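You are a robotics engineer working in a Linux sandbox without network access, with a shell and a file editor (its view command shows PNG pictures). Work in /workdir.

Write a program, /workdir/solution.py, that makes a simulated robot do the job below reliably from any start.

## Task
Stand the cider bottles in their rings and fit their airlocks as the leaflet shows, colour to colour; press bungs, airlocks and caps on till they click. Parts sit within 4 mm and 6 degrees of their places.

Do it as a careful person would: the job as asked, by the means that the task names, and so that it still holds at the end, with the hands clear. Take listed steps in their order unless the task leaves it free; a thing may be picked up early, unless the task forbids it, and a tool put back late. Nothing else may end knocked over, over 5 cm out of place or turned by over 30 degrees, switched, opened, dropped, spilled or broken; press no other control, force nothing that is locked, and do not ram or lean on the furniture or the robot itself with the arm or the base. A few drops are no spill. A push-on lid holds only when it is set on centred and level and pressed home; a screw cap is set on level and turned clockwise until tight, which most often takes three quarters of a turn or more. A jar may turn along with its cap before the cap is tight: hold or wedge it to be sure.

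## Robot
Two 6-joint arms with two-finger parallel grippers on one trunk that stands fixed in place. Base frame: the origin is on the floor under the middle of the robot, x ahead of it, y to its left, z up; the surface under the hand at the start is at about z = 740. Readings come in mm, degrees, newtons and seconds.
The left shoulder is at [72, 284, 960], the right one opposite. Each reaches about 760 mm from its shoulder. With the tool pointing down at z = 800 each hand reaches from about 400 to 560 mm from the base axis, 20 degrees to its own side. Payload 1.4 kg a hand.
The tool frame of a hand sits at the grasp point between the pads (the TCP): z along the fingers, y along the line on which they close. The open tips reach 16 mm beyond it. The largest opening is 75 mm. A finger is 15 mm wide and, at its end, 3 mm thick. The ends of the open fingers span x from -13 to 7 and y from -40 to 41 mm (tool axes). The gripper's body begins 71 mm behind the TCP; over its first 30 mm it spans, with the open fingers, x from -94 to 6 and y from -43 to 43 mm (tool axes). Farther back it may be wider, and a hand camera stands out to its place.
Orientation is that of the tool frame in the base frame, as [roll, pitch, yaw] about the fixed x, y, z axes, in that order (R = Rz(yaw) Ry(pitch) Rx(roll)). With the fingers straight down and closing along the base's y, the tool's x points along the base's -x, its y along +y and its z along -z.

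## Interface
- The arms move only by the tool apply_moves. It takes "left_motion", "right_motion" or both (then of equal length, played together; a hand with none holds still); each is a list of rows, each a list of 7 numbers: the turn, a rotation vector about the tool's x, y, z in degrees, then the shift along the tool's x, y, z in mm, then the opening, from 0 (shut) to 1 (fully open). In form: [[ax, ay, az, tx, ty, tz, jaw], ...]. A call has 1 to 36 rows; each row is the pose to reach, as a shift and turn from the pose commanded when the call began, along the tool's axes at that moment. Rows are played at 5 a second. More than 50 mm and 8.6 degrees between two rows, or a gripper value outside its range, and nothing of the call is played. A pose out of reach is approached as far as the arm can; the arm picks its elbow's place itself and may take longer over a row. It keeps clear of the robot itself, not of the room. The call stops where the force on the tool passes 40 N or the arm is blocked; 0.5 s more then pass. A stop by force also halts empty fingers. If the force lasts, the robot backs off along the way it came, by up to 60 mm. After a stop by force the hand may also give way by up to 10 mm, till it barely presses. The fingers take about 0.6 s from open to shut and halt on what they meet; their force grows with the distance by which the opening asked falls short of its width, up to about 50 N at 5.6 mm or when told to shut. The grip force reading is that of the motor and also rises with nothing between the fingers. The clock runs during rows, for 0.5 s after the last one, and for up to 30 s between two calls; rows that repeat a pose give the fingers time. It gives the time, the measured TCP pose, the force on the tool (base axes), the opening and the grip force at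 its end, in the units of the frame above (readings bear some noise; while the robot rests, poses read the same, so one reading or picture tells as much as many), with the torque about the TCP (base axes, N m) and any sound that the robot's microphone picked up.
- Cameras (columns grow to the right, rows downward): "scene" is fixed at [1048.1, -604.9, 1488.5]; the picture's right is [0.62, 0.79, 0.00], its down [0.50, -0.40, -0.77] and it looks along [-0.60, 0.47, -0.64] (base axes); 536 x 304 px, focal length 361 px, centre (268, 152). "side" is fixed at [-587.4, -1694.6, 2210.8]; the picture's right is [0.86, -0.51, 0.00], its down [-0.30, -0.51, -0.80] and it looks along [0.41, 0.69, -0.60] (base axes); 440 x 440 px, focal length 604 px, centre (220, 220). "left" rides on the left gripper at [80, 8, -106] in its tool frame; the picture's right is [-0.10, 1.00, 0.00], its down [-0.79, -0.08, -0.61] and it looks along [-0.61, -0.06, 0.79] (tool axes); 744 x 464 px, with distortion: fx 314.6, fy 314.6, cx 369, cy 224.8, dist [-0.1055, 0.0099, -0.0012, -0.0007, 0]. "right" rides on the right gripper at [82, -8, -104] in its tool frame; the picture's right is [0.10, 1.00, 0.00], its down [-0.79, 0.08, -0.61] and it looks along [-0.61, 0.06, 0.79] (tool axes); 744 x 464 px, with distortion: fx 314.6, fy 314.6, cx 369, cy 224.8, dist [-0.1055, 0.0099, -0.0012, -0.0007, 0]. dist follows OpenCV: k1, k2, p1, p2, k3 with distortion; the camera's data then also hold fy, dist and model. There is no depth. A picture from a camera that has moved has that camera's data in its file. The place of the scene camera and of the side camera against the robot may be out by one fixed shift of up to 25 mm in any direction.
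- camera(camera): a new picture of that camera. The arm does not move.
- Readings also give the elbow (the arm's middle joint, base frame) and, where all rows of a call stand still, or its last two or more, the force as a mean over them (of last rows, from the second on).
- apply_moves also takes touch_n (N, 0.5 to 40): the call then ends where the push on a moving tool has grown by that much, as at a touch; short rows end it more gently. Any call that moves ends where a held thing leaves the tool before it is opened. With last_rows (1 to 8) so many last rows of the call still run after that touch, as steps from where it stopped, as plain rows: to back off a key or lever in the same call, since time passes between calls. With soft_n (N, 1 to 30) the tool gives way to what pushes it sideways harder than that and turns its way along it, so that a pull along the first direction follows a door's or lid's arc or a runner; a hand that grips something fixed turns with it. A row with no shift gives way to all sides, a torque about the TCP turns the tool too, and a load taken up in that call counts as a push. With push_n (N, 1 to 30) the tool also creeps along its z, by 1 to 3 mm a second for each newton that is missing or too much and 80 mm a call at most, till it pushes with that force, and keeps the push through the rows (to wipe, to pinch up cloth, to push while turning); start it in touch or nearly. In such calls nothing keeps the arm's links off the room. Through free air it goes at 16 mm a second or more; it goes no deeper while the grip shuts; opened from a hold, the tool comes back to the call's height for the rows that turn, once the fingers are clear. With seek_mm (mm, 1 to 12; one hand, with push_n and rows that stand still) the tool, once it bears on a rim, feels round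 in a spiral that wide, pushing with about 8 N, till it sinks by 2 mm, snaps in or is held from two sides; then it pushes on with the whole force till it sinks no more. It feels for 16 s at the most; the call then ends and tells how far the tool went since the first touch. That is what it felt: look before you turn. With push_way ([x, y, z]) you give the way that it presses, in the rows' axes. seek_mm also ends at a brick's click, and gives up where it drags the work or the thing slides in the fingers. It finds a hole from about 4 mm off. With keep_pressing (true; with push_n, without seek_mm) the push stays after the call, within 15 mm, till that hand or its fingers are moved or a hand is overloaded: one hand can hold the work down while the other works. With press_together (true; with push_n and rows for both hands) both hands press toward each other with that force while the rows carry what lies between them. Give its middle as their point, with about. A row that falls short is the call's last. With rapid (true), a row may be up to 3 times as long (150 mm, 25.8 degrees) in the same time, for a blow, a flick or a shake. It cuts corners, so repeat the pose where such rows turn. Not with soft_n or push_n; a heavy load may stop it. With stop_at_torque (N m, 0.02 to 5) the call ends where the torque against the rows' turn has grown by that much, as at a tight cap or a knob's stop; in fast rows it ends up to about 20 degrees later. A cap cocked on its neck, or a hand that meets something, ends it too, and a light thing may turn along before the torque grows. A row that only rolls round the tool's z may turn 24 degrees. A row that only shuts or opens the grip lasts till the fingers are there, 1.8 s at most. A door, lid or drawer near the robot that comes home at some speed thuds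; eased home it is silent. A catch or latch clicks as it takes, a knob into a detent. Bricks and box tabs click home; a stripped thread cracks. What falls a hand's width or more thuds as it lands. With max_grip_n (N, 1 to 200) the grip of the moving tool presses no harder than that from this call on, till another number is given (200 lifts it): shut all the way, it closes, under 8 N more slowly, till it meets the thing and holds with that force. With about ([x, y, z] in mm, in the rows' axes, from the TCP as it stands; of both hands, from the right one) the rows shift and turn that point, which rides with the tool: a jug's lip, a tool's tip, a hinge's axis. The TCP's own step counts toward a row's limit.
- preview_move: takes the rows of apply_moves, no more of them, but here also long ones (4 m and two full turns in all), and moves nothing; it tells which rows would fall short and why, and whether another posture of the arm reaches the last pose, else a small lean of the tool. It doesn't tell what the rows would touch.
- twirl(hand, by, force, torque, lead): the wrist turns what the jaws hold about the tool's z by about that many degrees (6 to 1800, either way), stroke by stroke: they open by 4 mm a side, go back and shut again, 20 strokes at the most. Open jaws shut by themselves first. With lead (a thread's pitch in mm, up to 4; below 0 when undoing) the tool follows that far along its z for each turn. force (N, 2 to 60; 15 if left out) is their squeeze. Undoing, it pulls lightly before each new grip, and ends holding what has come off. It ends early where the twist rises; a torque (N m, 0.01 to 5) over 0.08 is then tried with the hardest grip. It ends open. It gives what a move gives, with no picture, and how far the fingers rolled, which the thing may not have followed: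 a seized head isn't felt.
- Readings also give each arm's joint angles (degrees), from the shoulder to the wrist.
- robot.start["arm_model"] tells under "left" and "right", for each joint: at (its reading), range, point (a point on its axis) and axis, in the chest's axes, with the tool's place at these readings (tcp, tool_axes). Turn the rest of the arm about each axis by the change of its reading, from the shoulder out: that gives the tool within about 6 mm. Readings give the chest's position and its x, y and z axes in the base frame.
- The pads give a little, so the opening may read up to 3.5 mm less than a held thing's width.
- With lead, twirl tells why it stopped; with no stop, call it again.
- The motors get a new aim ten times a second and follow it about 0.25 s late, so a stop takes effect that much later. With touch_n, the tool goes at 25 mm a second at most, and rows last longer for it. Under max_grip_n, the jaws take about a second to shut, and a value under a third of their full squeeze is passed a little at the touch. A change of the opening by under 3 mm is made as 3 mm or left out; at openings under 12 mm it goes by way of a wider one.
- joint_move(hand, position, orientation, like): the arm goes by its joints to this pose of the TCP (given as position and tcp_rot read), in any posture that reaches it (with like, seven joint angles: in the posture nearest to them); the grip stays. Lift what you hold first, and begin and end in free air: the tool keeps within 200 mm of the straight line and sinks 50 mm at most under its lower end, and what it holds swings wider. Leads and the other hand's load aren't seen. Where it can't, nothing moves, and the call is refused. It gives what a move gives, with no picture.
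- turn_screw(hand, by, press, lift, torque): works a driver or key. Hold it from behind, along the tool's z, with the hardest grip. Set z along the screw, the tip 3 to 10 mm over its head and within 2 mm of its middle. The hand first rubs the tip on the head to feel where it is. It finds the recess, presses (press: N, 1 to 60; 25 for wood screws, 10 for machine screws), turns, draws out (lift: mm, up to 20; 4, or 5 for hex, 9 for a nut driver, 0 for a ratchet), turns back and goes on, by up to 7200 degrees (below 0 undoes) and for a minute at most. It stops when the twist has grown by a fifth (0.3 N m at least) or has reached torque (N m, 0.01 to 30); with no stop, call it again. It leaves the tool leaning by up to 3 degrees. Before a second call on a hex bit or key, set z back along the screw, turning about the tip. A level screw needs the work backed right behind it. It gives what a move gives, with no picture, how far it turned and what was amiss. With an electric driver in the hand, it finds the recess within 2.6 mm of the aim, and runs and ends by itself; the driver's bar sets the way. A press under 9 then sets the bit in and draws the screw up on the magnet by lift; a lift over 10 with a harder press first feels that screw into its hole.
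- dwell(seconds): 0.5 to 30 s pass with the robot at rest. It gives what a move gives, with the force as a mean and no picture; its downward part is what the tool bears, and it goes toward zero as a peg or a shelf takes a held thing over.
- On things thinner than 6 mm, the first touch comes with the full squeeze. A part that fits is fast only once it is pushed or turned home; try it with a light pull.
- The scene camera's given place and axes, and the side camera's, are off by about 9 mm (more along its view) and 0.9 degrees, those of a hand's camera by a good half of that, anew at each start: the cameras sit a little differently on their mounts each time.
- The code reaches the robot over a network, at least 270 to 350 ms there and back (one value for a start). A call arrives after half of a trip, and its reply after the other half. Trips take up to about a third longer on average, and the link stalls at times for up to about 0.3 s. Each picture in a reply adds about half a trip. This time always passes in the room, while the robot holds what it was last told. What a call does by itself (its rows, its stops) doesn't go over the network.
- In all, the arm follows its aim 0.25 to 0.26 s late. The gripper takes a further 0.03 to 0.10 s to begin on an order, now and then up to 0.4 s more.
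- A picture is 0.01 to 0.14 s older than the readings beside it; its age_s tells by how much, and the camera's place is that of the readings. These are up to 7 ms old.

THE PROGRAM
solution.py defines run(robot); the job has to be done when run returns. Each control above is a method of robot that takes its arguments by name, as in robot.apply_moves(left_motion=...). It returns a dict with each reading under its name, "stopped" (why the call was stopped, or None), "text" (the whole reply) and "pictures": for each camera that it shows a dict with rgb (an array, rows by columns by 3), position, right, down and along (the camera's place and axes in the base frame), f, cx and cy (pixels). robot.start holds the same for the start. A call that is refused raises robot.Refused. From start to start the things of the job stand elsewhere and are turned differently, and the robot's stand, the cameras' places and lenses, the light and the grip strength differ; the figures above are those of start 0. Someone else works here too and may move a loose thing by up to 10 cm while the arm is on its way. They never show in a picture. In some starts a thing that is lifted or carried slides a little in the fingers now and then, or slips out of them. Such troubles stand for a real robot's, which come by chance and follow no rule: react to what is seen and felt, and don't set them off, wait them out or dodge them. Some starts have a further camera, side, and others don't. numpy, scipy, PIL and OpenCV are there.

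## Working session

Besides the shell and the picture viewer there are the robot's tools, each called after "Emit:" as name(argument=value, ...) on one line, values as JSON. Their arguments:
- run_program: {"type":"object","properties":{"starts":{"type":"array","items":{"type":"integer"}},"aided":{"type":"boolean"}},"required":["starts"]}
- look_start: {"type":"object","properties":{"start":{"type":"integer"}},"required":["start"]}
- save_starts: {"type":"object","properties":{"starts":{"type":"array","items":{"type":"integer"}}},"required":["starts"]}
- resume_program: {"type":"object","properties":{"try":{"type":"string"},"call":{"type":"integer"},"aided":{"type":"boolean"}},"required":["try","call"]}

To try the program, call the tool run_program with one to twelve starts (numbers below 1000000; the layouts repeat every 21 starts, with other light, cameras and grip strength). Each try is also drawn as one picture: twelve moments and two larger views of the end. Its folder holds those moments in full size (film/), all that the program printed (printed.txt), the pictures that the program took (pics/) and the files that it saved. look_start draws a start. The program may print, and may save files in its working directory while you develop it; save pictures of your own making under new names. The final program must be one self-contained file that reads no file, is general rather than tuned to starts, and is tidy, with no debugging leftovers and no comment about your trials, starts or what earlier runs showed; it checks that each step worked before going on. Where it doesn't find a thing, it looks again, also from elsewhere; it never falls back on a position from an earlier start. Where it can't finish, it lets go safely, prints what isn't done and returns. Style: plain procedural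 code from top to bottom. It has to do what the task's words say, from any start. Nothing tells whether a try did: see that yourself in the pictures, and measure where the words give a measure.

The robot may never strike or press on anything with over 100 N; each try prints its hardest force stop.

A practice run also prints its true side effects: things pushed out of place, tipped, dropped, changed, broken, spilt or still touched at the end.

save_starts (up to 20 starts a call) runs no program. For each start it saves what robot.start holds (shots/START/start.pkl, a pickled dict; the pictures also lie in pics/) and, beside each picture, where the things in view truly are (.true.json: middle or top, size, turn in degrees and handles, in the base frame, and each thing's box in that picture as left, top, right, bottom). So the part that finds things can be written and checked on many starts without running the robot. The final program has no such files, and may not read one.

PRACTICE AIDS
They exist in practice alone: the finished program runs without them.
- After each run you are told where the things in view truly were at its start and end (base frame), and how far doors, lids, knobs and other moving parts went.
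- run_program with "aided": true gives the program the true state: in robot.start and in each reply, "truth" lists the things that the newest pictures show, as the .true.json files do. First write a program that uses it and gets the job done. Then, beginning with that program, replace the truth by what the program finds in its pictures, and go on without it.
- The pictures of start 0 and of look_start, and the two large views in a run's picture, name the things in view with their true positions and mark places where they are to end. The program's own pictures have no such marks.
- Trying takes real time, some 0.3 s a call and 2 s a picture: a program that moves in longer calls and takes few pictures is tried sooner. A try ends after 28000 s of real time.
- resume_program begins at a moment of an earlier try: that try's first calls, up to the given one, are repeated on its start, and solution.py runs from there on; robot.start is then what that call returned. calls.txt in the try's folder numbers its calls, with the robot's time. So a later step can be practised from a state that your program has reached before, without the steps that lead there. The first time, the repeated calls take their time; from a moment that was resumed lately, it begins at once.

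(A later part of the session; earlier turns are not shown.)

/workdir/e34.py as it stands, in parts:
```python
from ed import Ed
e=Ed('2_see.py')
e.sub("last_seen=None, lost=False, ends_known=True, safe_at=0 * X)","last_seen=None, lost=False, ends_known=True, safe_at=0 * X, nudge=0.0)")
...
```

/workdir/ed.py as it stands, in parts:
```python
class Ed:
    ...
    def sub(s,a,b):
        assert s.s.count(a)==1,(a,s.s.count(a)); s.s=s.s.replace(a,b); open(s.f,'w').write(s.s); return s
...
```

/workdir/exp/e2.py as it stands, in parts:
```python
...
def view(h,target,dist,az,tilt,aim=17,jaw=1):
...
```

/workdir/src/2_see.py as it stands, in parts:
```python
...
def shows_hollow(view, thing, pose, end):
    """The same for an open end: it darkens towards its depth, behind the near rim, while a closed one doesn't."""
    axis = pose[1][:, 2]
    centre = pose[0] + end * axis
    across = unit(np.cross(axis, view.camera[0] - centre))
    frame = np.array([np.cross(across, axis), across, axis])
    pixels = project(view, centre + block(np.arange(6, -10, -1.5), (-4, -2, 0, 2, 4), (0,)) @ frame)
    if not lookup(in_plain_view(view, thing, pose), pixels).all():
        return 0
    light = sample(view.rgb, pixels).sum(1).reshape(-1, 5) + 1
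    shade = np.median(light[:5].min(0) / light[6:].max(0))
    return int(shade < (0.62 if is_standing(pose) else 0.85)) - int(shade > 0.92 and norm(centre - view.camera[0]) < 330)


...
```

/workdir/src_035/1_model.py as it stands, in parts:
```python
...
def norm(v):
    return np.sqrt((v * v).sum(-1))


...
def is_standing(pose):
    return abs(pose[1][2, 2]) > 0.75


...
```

```bash
cd /workdir && cat src/6_job.py
```

```text
# ---------------------------------------------------------------- taking and putting down

def pick(thing, grasp):
    """Take a thing up, checking by eye that it is still there and by touch that it is held."""
    arm = grasp.arm
    planned = goal = compose(ground_frame(thing.pose), grasp.tool)
    arm.jaw = grasp.width / 75
    travel(arm, (goal[0] + STANDOFF * way_back(goal[1], thing.kind), goal[1]))
    for back in (22, 0):
        loosen(thing, [1, 1, 0, 0, 0, 0])
        view = look(arm, thing)
        if not thing.seen and (back or outline(view, thing, thing.pose).share > 0.5):
            forget(thing)
            raise Setback("it is not where it was")
        goal = compose(ground_frame(thing.pose), grasp.tool)
        if norm(goal[0] - planned[0]) > 10 or norm(angles(goal[1].T @ planned[1])) > 10:
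            raise Setback("it has moved")
        way = [(goal[0] + short * way_back(goal[1], thing.kind), goal[1]) for short in (back, 0, 11)]
        if min(room_at(arm, pose, grasp.width, thing) for pose in way) < -2:
            raise Setback("something is in the way")
        glide(arm, way[0])
    settle(arm, goal, 0.9, 4)
    miss = compose(invert(tool_pose(arm)), goal)[0]
    if norm(miss) > 5:
        raise Setback("the fingers did not get round it")
    set_jaws(arm, 0, max_grip_n=HOLD[thing.kind][2])
    if not -8 < arm.width - grasp.girth < 5:
        set_jaws(arm, grasp.width)
        raise Setback("the fingers missed it")
    assume(thing, (grasp.held[0] + miss * [1, 0, 1], grasp.held[1]), [1, 0.7, 1, 1.5, 3, 1.5], arm)
    thing.squash = np.clip(1 - (arm.width + 1.5) / grasp.girth, 0, 0.15) * (thing.kind == "bung")
    arm.load, arm.burden, thing.seat, thing.nudge = thing, BOTTLE_WEIGHT * (thing.kind == "bottle"), None, 0.0
    glide(arm, (goal[0] + 35 * Z, goal[1]), 6)
    check_load(arm)


def lose_load(arm):
    """Note that the held part has gone: into its seat if it was right above it, else to somewhere below."""
    thing, seat = arm.load, seat_for(arm.load)
    if norm((foot_of(arm) - seat.pose[0])[:2]) < 10:
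        set_on(thing, seat)
    else:
        forget(thing)
    arm.load, arm.burden, arm.trim = None, 0.0, np.zeros(6)


def check_load(arm):
    if arm.width < 6:
        lose_load(arm)
        raise Setback("it slipped from the fingers")
    loosen(arm.load, [0.3, 0.1, 0.3, 0.3, 0.7, 0.3])


def carrying(arm, foot, axis, R):
    """The tool pose, turned about as R, at which the held thing has this foot and axis."""
    return holding(arm.load.pose, foot, aligning(R @ arm.load.pose[1][:, 2], axis) @ R)


def let_go(arm, sigma):
    """Open the fingers where the held thing is and draw back."""
    thing, (p, R) = arm.load, tool_pose(arm)
    assume(thing, compose((p, R), thing.pose), sigma)
    if arm.burden:
        arm.burden, arm.trim = 0.0, np.zeros(6)
        glide(arm, (p, R))
    arm.load = None
    set_jaws(arm, arm.width + 20)
    glide(arm, (p + 30 * way_back(R, thing.kind), R))


def foot_of(arm):
    return compose(tool_pose(arm), arm.load.pose)[0]


def put_down(arm, keep_clear=None):
    """Put the held thing on the table where it is easy to take again."""
    thing = arm.load
    look(arm, thing)
    (foot, attitude), rest, R = resting_place(arm, thing, next_base(thing), future(thing.kind, thing), keep_clear)
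    travel(arm, carrying(arm, foot + 25 * Z, attitude[:, 2], R))
    check_load(arm)
    look(arm, thing)
    above = carrying(arm, foot + 6 * Z, attitude[:, 2], R)
    glide(arm, above)
    settle(arm, above, 1.5)
    glide(arm, carrying(arm, foot - 0.8 * Z, attitude[:, 2], R), 3)
    let_go(arm, [1] * 6)
    thing.laid_ready, spread = thing.kind != "bottle", 3 + between(attitude[:, 2], rest[1][:, 2]) / 6
    assume(thing, rest, [spread, spread, 0.4, 0.3, 0.3, 0] if is_standing(rest) else [spread, spread, 1, 2, 2, 5])


def tow(thing, arm, pose, pull):
    """Drag a part closer with the shut fingertips resting on it."""
    (p, R), planned = pose, thing.pose[0]
    arm.jaw = 0.6
    travel(arm, (p + 45 * way_back(R), R))
    loosen(thing, [1, 1, 0, 0, 0, 0])
    look(arm, thing)
    if not thing.seen:
        forget(thing)
        raise Setback("it is not where it was")
    if norm(thing.pose[0] - planned) > 10:
        raise Setback("it has moved")
    p, arm.jaw = p + thing.pose[0] - planned, 0.0
    glide(arm, (p + 12 * Z, R))
    settle(arm, (p + 12 * Z, R), 2)
    way = [p + 4 * Z, p, p, p] + [p + pull * share for share in eased(14)] + [p + pull] * 2
    forces = np.r_[0, 0.3, 0.7, np.ones(len(way) - 3)] * TOWING_PUSH
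    commands = [command_for(arm, (point, R)) for point in way]
    play(arm, [q + force * bearing(arm, q, point) for q, force, point in zip(commands, forces, way)])
    play(arm, [command_for(arm, (p + pull + Z * up, R)) for up in (0, 10, 25, 40)])
    set_jaws(arm, 45)
    assume(thing, moved(thing.pose, np.r_[pull, 0 * X]), [5, 5, 0.4, 0.3, 0.3, 0 if is_standing(thing.pose) else 10])
    look(arm, thing)
    if not thing.seen:
        forget(thing)
    elif norm(thing.pose[0] - planned) < 15:
        raise Setback("it did not come along")


def relay(thing, keep_clear=None, depth=0):
    """Bring a thing to a handier place, first taking away what is in the way."""
    for planner in (any_grasp, towing):
        way = planner(thing, scene(thing))
        if way and planner is towing:
            return tow(thing, *way)
        if way:
            pick(thing, way)
            return put_down(way.arm, keep_clear)
        others = sorted((other for other in loose_things() if other is not thing and other.pose),
                        key=lambda other: norm(middle_of(other) - middle_of(thing)))[:7]
        if depth < 2 and planner(thing, scene(thing, *others)):
            for other in others[::-1]:
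                rest = [kept for kept in others if kept is not other]
                if planner(thing, scene(thing, *rest)):
                    others = rest
            return relay(min(others, key=lambda other: any_grasp(other, scene(other)) is None), thing, depth + 1)
    thing.nudge = min(thing.nudge + 1.5, 7.5)
    if thing.failures % 2:
        forget(thing)
    raise Setback("no hand can get at it")


# ---------------------------------------------------------------- fitting

# Where to try a seat's mouth, one after another: so far beyond and to the left of where it is seen.
DODGES = ((0, 0), (1.5, 0), (-1.5, 0), (3, 0), (-3, 0), (-0.8, 1.3), (-0.8, -1.3), (0.8, 1.3), (0.8, -1.3), (0, 0),
          (-3, 1.5), (-3, -1.5), (3, 1.5), (3, -1.5))
LEAD = {"bottle": 0, "bung": 0.7, "airlock": -0.7, "float": 1.6, "cap": -0.3}  # how much farther off a held part looks
PROUD = {"bottle": 9, "bung": 6, "airlock": 8, "float": 5, "cap": 4.5}         # how high it may stay once it is in


def loose_things():
    return [thing for thing in world.things if thing.kind in STEPS and not thing.seat]


def seat_for(thing):
    """The ring or bottle on which a part belongs."""
    if thing.kind == "float":
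        return next(the("bottle", colour) for colour in COLOURS if "float" not in the("bottle", colour).stack)
    return the("ring" if thing.kind == "bottle" else "bottle", thing.colour)


def next_base(thing):
    return the("ring", seat_for(thing).colour).pose[0]


def future(kind, thing):
    """The solids that a part of this kind may have to keep clear of when its turn comes."""
    solids = scene(*[other for other in world.things if other.kind in STEPS])
    for colour in COLOURS:
        stack = STEPS[:STEPS.index(kind) + (colour != seat_for(thing).colour)]
        solids += solids_of(the("bottle", colour), STACK_SPARE, the("ring", colour).pose, stack) if stack else []
    return solids


def set_on(thing, seat):
    thing.seat, lean = seat, LEAN[thing.kind]
    assume(thing, (on_axis(seat, SEAT[thing.kind]), np.eye(3)), [1.5, 1.5, 1, lean, lean, 0])


def check_seated(view, thing):
    """Make sure that a picture shows a part straight on its seat."""
    if not thing.seen and not find_askew(view, thing):
        forget(thing)
        raise Setback("it is not on its seat")
    if norm(thing.pose[0] - on_axis(thing.seat, SEAT[thing.kind])) > 6 or between(thing.pose[1][:, 2], Z) > 12:
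        thing.seat = None
        raise Setback("it sits askew")


def seek(thing):
    """Look for a part: on its seat, if it was last seen there, and then on the table."""
    seat, kind, last_seen = seat_for(thing), thing.kind, thing.last_seen
    due = kind == "bottle" or seat.fitted and STEPS[len(seat.stack)] == kind != "float"
    if due and last_seen is not None and norm((last_seen - seat.pose[0])[:2]) < 60:
        thing.lost, spot = False, on_axis(seat, SEAT[kind] + LENGTH[kind] / 2)
        for swing in (0, 50):
            view = look_at(spot, heading(spot - nearest_arm(spot).base) + swing, seat)
            set_on(thing, seat)
            mark_hidden(view)
            if find_askew(view, thing):
                return
            thing.pose = thing.seat = None
    search(thing)


def take_aim(arm, seat, R):
    """Hover over a seat till the picture shows the held part straight above it."""
    height = MOUTH[arm.load.kind] + HOVER
    for _ in range(3):
        over = carrying(arm, on_axis(seat, height), Z, R)
        if room_at(arm, over, arm.width) < 0:
            raise Setback("it lies badly in the fingers")
        glide(arm, over)
        check_load(arm)
        look(arm, arm.load, seat)
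        if norm(carrying(arm, on_axis(seat, height), Z, R)[0] - over[0]) < 3:
            break
    if not arm.load.seen:
        raise Setback("the held part is not seen")


def dip(arm, mouth, R):
    """Lower the held part straight into a mouth, a little way."""
    close = carrying(arm, mouth + 4 * Z, Z, R)
    glide(arm, close, 5)
    settle(arm, close, 1.0 if arm.load.kind == "float" else 0.6, 5)
    play(arm, [command_for(arm, carrying(arm, mouth - Z * depth, Z, R)) for depth in (0.5, 5)])


def hook_on(arm, mouth, R):
    """Hook the near edge of the held cap over a rim, draw it up against the cup and swing it down."""
    ahead = level(heading(R[:, 1]) - 90)
    steps = ((-4, 9, 1), (-4, 1.5, 1), (-1, 1.2, 1), (2, 1, 1), (2, 0, 0.7), (2, -1.5, 0.4), (1.5, -3, 0.1), (1, -5, 0))
    poses = [carrying(arm, mouth + forth * ahead + up * Z, Z - ahead * share * np.tan(np.radians(HOOK)), R)
             for forth, up, share in steps]
    glide(arm, poses[0], 5)
    glide(arm, poses[1], 4)
    settle(arm, poses[1], 0.8)
    play(arm, [command_for(arm, pose) for pose in poses[2:]])


def sink(arm, seat, R, dodge):
    """Lower a part that has entered its seat all the way; tells whether it went down, and straight."""
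    thing, goal = arm.load, on_axis(seat, RELEASE[arm.load.kind])
    glide(arm, carrying(arm, goal - Z + dodge, Z, R), 3)
    if thing.kind != "float":
        loosen(thing, [1.5, 0.3, 1.5, 1, 4, 1])
        look(arm, thing, seat)
    foot, attitude = compose(tool_pose(arm), thing.pose)
    if (foot - goal)[2] < PROUD[thing.kind] and between(attitude[:, 2], Z) < 8:
        return True
    glide(arm, moved(tool_pose(arm), np.r_[12 * Z, 0 * X]), 4)
    return False


def insert(arm, seat):
    """Set the held part on its seat, aiming by eye and feeling round where it lands on the rim."""
    thing = arm.load
    kind = thing.kind
    look(arm, thing)
    way = fitting(arm, kind, thing.pose, seat.pose[0], scene(), 2)
    if way is None:
        raise Setback("it lies badly in the fingers")
    R = way[1]
    ahead, left = level(heading(R[:, 1]) - np.array([90, 0]))
    travel(arm, carrying(arm, on_axis(seat, MOUTH[kind] + HOVER) - 30 * ahead, Z, R))
    check_load(arm)
    loosen(seat, [0.7, 0.7, 0, 0, 0, 0])
    view = look(arm, thing, seat)
    missed = not seat.seen and kind != "bottle" and outline(view, seat, seat.pose).share > 0.5
    for count, (forth, across) in enumerate(DODGES):
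        take_aim(arm, seat, R)
        if count == 0 and missed and not seat.seen:
            raise Setback("its bottle is not seen")
        if room_at(arm, carrying(arm, on_axis(seat, RELEASE[kind]), Z, R), GIRTH[kind] + 20) < -3:
            raise Setback("it lies badly in the fingers")
        dodge = (forth * ahead + across * left) * (1.5 if kind in ("bottle", "float") else 1) + LEAD[kind] * ahead
        mouth = on_axis(seat, MOUTH[kind]) + dodge
        (hook_on if kind == "cap" and count % 4 != 3 else dip)(arm, mouth, R)
        if (mouth - foot_of(arm))[2] > (3.3 if kind == "float" else 2) and sink(arm, seat, R, dodge / 2):
            let_go(arm, [1] * 6)
            return set_on(thing, seat)
        loosen(thing, [0.2, 0, 0.2, 0, 2, 0])
    thing.ends_known = kind != "float"
    raise Setback("it does not go in")


def push_until_click(arm, lever):
    """Push down ever harder at this point of the tool, holding it steady sideways, then ease off."""
    clicks, start, (p, R) = world.clicks, arm.command, arm.reading
    point = p + R @ lever
    J = jacobian(arm, read_joints(arm), point)
    push, steer = bearing(arm, read_joints(arm), point), np.zeros(6)
    for force in np.arange(3, 43, 3):
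        play(arm, [start + push * (force - 1.5) + steer, start + push * force + steer])
        if world.clicks > clicks:
            break
        now = arm.reading
        drift = np.r_[(point - now[0] - now[1] @ lever) * [1, 1, 0], angles(R @ now[1].T) / 2]
        steer += 0.7 * np.linalg.lstsq(J, drift, rcond=None)[0]
    play(arm, [start + (arm.command - start) * share for share in np.linspace(0.9, 0, 8)])
    return world.clicks > clicks


def press(thing, handy):
    """Press a part that sits on its stack till it clicks."""
    kind, bottle = thing.kind, thing.seat
    arm, (p, R), width = pressing(kind, bottle.pose[0], scene(thing, bottle), handy)
    offset = p - bottle.pose[0] - Z * SEAT[kind]
    arm.jaw = width / 75
    travel(arm, (p + Z * PRESS_GAP[kind], R))
    check_seated(look(arm, thing, bottle), thing)
    lean = aligning(Z, thing.pose[1][:, 2])
    goal = compose((thing.pose[0], lean), (offset + Z * 4 * (kind != "airlock"), R))
    glide(arm, goal, 6)
    settle(arm, goal, 1.0)
    if kind == "airlock":
        set_jaws(arm, 0, max_grip_n=35)
    glide(arm, (on_axis(bottle, SEAT[kind]) + offset, R), 2)
    clicked = push_until_click(arm, R.T @ (Z * PRESS[kind][0] - offset))
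    if kind == "airlock":
        set_jaws(arm, width)
    glide(arm, (p + Z * PRESS_GAP[kind], R))
    loosen(bottle, [0.7, 0.7, 0, 0, 0, 0])
    if not clicked:
        raise Setback("no click")


def confirm(thing, arm):
    """Make sure that a part which has been set on its seat is home, and count it to its stack."""
    if thing.kind in PRESS:
        press(thing, arm)
    elif thing.kind == "bottle":
        check_seated(look(arm, thing), thing)
    else:
        cup = on_axis(thing.seat, MOUTH["float"])
        views = (look_at(cup, heading(cup - arm.base) + swing, thing.seat) for swing in (0, 50))
        if not any(thing.seat.seen and shows_float(view, thing.seat) for view in views):
            forget(thing)
            raise Setback("it is not in its cup")
    if thing.kind != "bottle":
        thing.seat.stack.append(thing.kind)
        thing.pose = None
    thing.fitted = True


# ---------------------------------------------------------------- the job

def endangered():
    """A loose part that would be hard to get at once the bottles and their fittings stand in its way."""
    for thing in loose_things():
        if thing.pose and thing.failures < 4 and norm(thing.pose[0] - thing.safe_at) > 5:
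            later = any_grasp(thing, future(thing.kind, thing))
            now = later and later.cost > 6 and any_grasp(thing, scene(thing))
            if not later or (now and now.cost < later.cost - 3):
                return thing
            thing.safe_at = thing.pose[0]


def advance(thing):
    """Take the next step with this part."""
    if thing.seat:
        return confirm(thing, min(world.arms, key=lambda arm: arm.parked))
    if not thing.pose:
        return seek(thing)
    seat, solids = seat_for(thing), scene(thing)
    grasp = first_open(thing, direct_grasps(thing, thing.pose, seat.pose[0], solids, solids), solids)
    if not grasp:
        return relay(thing)
    fallen = is_fallen_bottle(thing, thing.pose)
    pick(thing, grasp)
    return put_down(grasp.arm) if fallen else insert(grasp.arm, seat)


def recover():
    """After a setback, note what has left the fingers and lift the working hand clear."""
    for arm in world.arms:
        if not arm.parked:
            if arm.load and arm.width < 6:
                lose_load(arm)
            if not arm.load and arm.jaw == 0:
                set_jaws(arm, arm.width + 20)
            p, R = tool_pose(arm)
            if arm.load or room_at(arm, (p, R), arm.width) < 15:
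                glide(arm, (p + 30 * way_back(R), R))
            arm.trim = np.zeros(6)
            if norm(forward(arm, arm.command)[0] - forward(arm, command_for(arm, tool_pose(arm)))[0]) > 6:
                take_up_rest(arm)


def attempt(step, thing):
    """Do a step with a thing; a setback counts against that thing."""
    try:
        step(thing)
    except (Setback, world.robot.Refused) as setback:
        print(f"{thing.colour} {thing.kind}: {setback}")
        thing.failures += 1
        try:
            recover()
        except (Setback, world.robot.Refused) as setback:
            print(f"drawing back: {setback}")


def next_part(kind):
    """The part of this kind to go on with: one that is under way or laid ready, else the one farthest off."""
    parts = [thing for thing in world.things if thing.kind == kind and not thing.fitted]
    return min(parts, default=None, key=lambda thing: (
        not thing.seat, thing.failures // 2, thing.pose is None, not thing.laid_ready,
        -min(norm((thing.pose[0] - arm.base)[:2]) for arm in world.arms) if thing.pose else 0))


def do_step(kind):
    """Fit all three parts of one kind; tells whether that worked."""
    for _ in range(80):
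        thing = next_part(kind)
        if thing is None or thing.failures > 10:
            return thing is None
        held = [arm.load for arm in world.arms if arm.load]
        lost = [part for part in loose_things() if part.lost and not part.pose]
        unsure = [part for part in loose_things() if part.pose and not part.ends_known]
        if held:
            attempt(lambda part: put_down(part.holder), held[0])
        elif thing.seat:
            attempt(advance, thing)
        elif lost:
            attempt(seek, lost[0])
        elif unsure:
            attempt(inspect, unsure[0])
        elif risky := endangered():
            attempt(relay, risky)
        else:
            attempt(advance, thing)
    return False


def run(robot):
    new_world(robot)
    try:
        survey()
        all(do_step(kind) for kind in STEPS)
        for arm in world.arms:
            if arm.load:
                attempt(lambda part: put_down(part.holder), arm.load)
            park(arm)
    except (Setback, robot.Refused) as setback:
        print(f"Stopped: {setback}")
    undone = [f"{thing.colour} {thing.kind}" for thing in world.things if thing.kind in STEPS and not thing.fitted]
    print("Not fitted: " + ", ".join(undone) if undone else "All three bottles are fitted.")
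```

```bash
cd /workdir && python - <<'E'
from ed import Ed
e=Ed('2_see.py')
e.sub('''    return int(shade < (0.62 if is_standing(pose) else 0.85)) - int(shade > 0.92 and norm(centre - view.camera[0]) < 330)
''','''    near = norm(centre - view.camera[0]) < 330
    return int(shade < (0.62 if is_standing(pose) else 0.85)) - int(shade > 0.92 and near)
''')
E
cat ed.py; awk 'length>120 {print FILENAME": "FNR}' src/*.py; cat src/1_model.py
```

```text
class Ed:
    def __init__(s,f): s.f='/workdir/src/'+f; s.s=open(s.f).read()
    def sub(s,a,b):
        assert s.s.count(a)==1,(a,s.s.count(a)); s.s=s.s.replace(a,b); open(s.f,'w').write(s.s); return s
    def span(s,a,b,new):
        i=s.s.index(a); j=s.s.index(b,i) if b else len(s.s); s.s=s.s[:i]+new+s.s[j:]; open(s.f,'w').write(s.s); return s
"""Stand the cider bottles in their rings and fit bungs, airlocks, floats and caps to them.

The hand cameras match outlines of known shapes; one Kalman filter keeps the poses of all things
together with the errors of both arms and cameras.  Units: mm, degrees, newtons; base frame.
"""
import cv2
import numpy as np

X, Y, Z = np.eye(3)
TABLE = 740.0
TRAY = TABLE + 20
COLOURS = ("red", "green", "blue")
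HUES = (None, *COLOURS, "yellow", "white")
STEPS = ("bottle", "bung", "airlock", "float", "cap")


class Record:
    """A plain bundle of named values."""

    def __init__(self, **values):
        vars(self).update(values)


class Setback(Exception):
    """A step did not work; the message says how."""


world = Record()


# ---------------------------------------------------------------- geometry

def turn(vector):
    """Rotation matrix of a rotation vector."""
    return cv2.Rodrigues(np.radians(np.asarray(vector, float)))[0]


def angles(R):
    """Rotation vector of a rotation matrix."""
    return np.degrees(cv2.Rodrigues(np.ascontiguousarray(R))[0].ravel())


def norm(v):
    return np.sqrt((v * v).sum(-1))


def unit(v):
    return v / (norm(v)[..., None] + 1e-12)


def heading(v):
    return np.degrees(np.arctan2(v[..., 1], v[..., 0]))


def level(angle):
    """Horizontal unit vector(s) with this heading."""
    a = np.radians(angle)
    return np.stack([np.cos(a), np.sin(a), 0 * a], -1)


def wrap(angle):
    return (angle + 180) % 360 - 180


def between(a, b):
    return np.degrees(np.arccos(np.clip(unit(a) @ unit(b), -1, 1)))


def aligning(a, b):
    """The least rotation that takes direction a to direction b."""
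    return turn(unit(np.cross(a, b)) * between(a, b))


def compose(a, b):
    """Pose b, given in the frame of pose a, in a's parent frame; a pose is (position, rotation)."""
    return a[0] + a[1] @ b[0], a[1] @ b[1]


def invert(a):
    return -a[1].T @ a[0], a[1].T


def aimed(azimuth, tilt, bank=0.0):
    """Tool rotation(s): the fingers lean from straight down towards the azimuth; the jaws' line rises by the bank."""
    t, b = np.radians(tilt)[..., None], np.radians(bank)[..., None]
    ahead, left = level(azimuth), level(azimuth + 90)
    along = ahead * np.sin(t) + (left * np.sin(b) - Z * np.cos(b)) * np.cos(t)
    across = left * np.cos(b) + Z * np.sin(b) + 0 * t
    return np.stack([np.cross(across, along), across, along], -1)


def is_standing(pose):
    return abs(pose[1][2, 2]) > 0.75


def leaning(yaw, lean):
    """Rotation of a thing that leans back so far that its foot swings towards this heading."""
    return turn(Z * yaw) @ turn(Y * -lean)


# ---------------------------------------------------------------- arm

LINKS = np.array([[20, 0, 0], [0, 0, 264], [-60, 0, 245], [0, 0, 74], [0, 0, 0], [44, 0, 166.3]])
AXES = np.array([Z, Y, Y, Y, X, Z])
# The elbow is kept so far from straight that it can't snap through to the other side.
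LIMITS = np.array([[-140, -85, 26, -85, -85, -115], [140, 115, 170, 85, 85, 115]])
MASSES = ((1.4, 1, 0.5), (1.0, 2, 0.5), (0.45, 2, 1), (0.4, 3, 1), (0.9, 5, 0.4))  # kg, link, share of it
COMPLIANCE = np.array([0.15, 0.15, 0.16, 3.8, 3.8, 3.8])  # degrees per N m

# An arm's errors: joint offsets, passing joint play, sag per N m, shift and turn of its foot and of
# its camera, and the bias of edges in its pictures (px).
OFFSET, PLAY, SAG, FOOT, MOUNT = (slice(k, k + 6) for k in range(0, 30, 6))
BIAS, ERRORS = 30, 31
ERROR_MEAN = np.r_[0, 0.6, -1.3, 1.1, 0, 0, np.zeros(6), 0, 0.04, 0.06, 0.15, 0.4, 0,
                   0.5, 0.5, -5, -0.15, -0.85, 0, np.zeros(7)]
ERROR_SIGMA = np.r_[0.6, 0.7, 1.0, 2.8, 1.5, 2.5, 0.16, 0.1, 0.1, 0.15, 0.2, 0.2, 0, 0.04, 0.07, 0.25, 0.4, 0.1,
                    3, 3, 3.5, 0.3, 0.45, 0, 5.5, 5.5, 5.5, 0.4, 0.4, 0.4, 0.25]
HOME = np.array([0, 20, 80, 80, 0, 0.0])  # the posture round which the read position is about right


def chain(arm, q):
    """Joint origins (then the TCP), joint axes and the tool's rotation at joint angles q."""
    points, axes, R = [arm.base], [], np.eye(3)
    for angle, axis, link in zip(q, AXES, LINKS):
        axes.append(R @ axis)
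        R = R @ turn(axis * angle)
        points.append(points[-1] + R @ link)
    return np.array(points), np.array(axes), R


def forward(arm, q):
    points, _, R = chain(arm, q)
    return points[-1], R


def inverse(arm, p, R):
    """Joint angles for tool pose(s); out of reach, the elbow's angle falls below its limit."""
    wrist = p - R @ LINKS[5] - arm.base
    yaw = heading(wrist)
    ahead, left = (np.einsum("...i,...ij->...j", level(yaw + a), R) for a in (0, 90))
    bend = np.arcsin(np.clip(-left[..., 2], -1, 1))
    pitch = np.arctan2(ahead[..., 2], R[..., 2, 2]) % (2 * np.pi)
    roll = np.arctan2(left[..., 0], left[..., 1])
    out = norm(wrist[..., :2]) - LINKS[0, 0] - LINKS[3, 2] * np.sin(pitch)
    up = wrist[..., 2] - LINKS[3, 2] * np.cos(pitch)
    upper, fore = norm(LINKS[1]), norm(LINKS[2])
    fold = np.arccos(np.clip((out ** 2 + up ** 2 - upper ** 2 - fore ** 2) / (2 * upper * fore), -1, 1))
    shoulder = np.arctan2(out, up) - np.arctan2(fore * np.sin(fold), upper + fore * np.cos(fold))
    elbow = fold - np.arctan2(LINKS[2, 0], LINKS[2, 2])
    return np.degrees(np.stack([np.radians(yaw), shoulder, elbow, pitch - shoulder - elbow, bend, roll], -1))


def jacobian(arm, q, point):
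    """Shift of a point on the tool (mm) and its turn (degrees) for each degree of each joint."""
    points, axes, _ = chain(arm, q)
    return np.hstack([np.radians(np.cross(axes, point - points[:6])), axes]).T


def weight_torques(arm, q):
    points, axes, _ = chain(arm, q)
    torques = np.zeros(6)
    for mass, link, share in MASSES:
        centre = points[link] + share * (points[link + 1] - points[link])
        lever = centre - points[:link + 1]
        torques[:link + 1] += mass * 0.00981 * (lever[:, 0] * axes[:link + 1, 1] - lever[:, 1] * axes[:link + 1, 0])
    return torques


def joint_error(arm, q):
    """How far the joints truly stand from their readings q."""
    return arm.errors[OFFSET] + arm.errors[PLAY] + arm.errors[SAG] * weight_torques(arm, q)


def true_pose(arm, q):
    return compose(foot_error(arm), forward(arm, q + joint_error(arm, q)))


def foot_error(arm):
    R = turn(arm.errors[FOOT][3:])
    return arm.base + arm.errors[FOOT][:3] - R @ arm.base, R


# ---------------------------------------------------------------- shapes

def lathe(*profile):
    """Corner points of a convex piece with these (height, radius) rings."""
    return np.concatenate([r * level(np.arange(0, 360, 10.0)) + h * Z for h, r in profile])


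def block(xs, ys, zs):
    return np.array([[x, y, z] for x in xs for y in ys for z in zs], float)


# Convex pieces from the foot up, each with whether it bears the thing's colour.
PIECES = {
    "ring": [(lathe((0, 37.5), (20, 37.5)), True)],
    "bottle": [(lathe((0, 31), (25, 33)), False), (lathe((25, 33.1), (85, 33.1)), True),
               (lathe((85, 33.1), (100, 33), (122, 16)), False), (lathe((122, 16), (145, 17)), False)],
    "bung": [(lathe((0, 10.4), (3.3, 11.7), (12, 11.9)), True), (lathe((12, 17), (25.2, 17), (26, 16.2)), True)],
    "airlock": [(lathe((0, 2.8), (4, 4.3), (16, 4.4)), True), (lathe((16.2, 8.4), (30, 8.4)), True),
                (lathe((30.2, 12), (34.4, 17.1), (47, 17), (82, 16.9)), True)],
    "float": [(lathe((0, 11.2), (42, 11.1), (44, 9.7)), True)],
    "cap": [(lathe((0, 19.9), (12.5, 20), (14, 18.7)), True)],
    "rack": [(block((-90, 90), (-30, 30), (0, 29.9)), False), (block((-90, 90), (-30, 30), (30,)), True)],
}
# Cylinders (radius, from, to) that enclose each round thing.
CYLINDERS = {
    "ring": [(38, 0, 22)], "bottle": [(33, 0, 108), (25, 108, 118), (17, 118, 145)],
    "bung": [(11.5, 0, 12), (17, 12, 26)], "airlock": [(4.5, 0, 16), (8.5, 16, 30), (17, 30, 82)],
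    "float": [(11, 0, 44)], "cap": [(20, 0, 14)],
}
LENGTH = {kind: pieces[-1][2] for kind, pieces in CYLINDERS.items()}
RADIUS = {kind: max(piece[0] for piece in pieces) for kind, pieces in CYLINDERS.items()}
FALLEN = {"bottle": (90,), "bung": (63, 90), "airlock": (90,), "float": (90,)}  # leans of things on their side
SEAT = {"bottle": 0, "bung": 133, "airlock": 143, "float": 177, "cap": 216}     # height of each foot in a stack


def resting(kind, spot, yaw, lean):
    """The pose in which a thing, leaning so, touches the ground with its middle over the spot."""
    R = leaning(yaw, lean)
    lowest = min((points @ R[2]).min() for points, _ in PIECES[kind])
    return spot - R[:, 2] * [1, 1, 0] * LENGTH.get(kind, 0) / 2 - Z * lowest, R


# One finger in the tool frame, y from its pad: the outline near its tip, and its whole body.
FINGER_EDGE = np.array([[-25.9, 0, -10], [-6.15, 0, 14.8], [5.8, -0.2, 14], [5.8, 2.5, 14],
                        [5.8, 7.25, -12.7], [5.8, 16.55, -35]])
FINGER_BODY = np.vstack([FINGER_EDGE, block((6, -58), (0, 24), (-52, -70))])
PALM = block((6, -96), (-46, 46), (-68, -100))


def finger(points, width, side):
    return (points + Y * width / 2) * [1, side, 1]
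```

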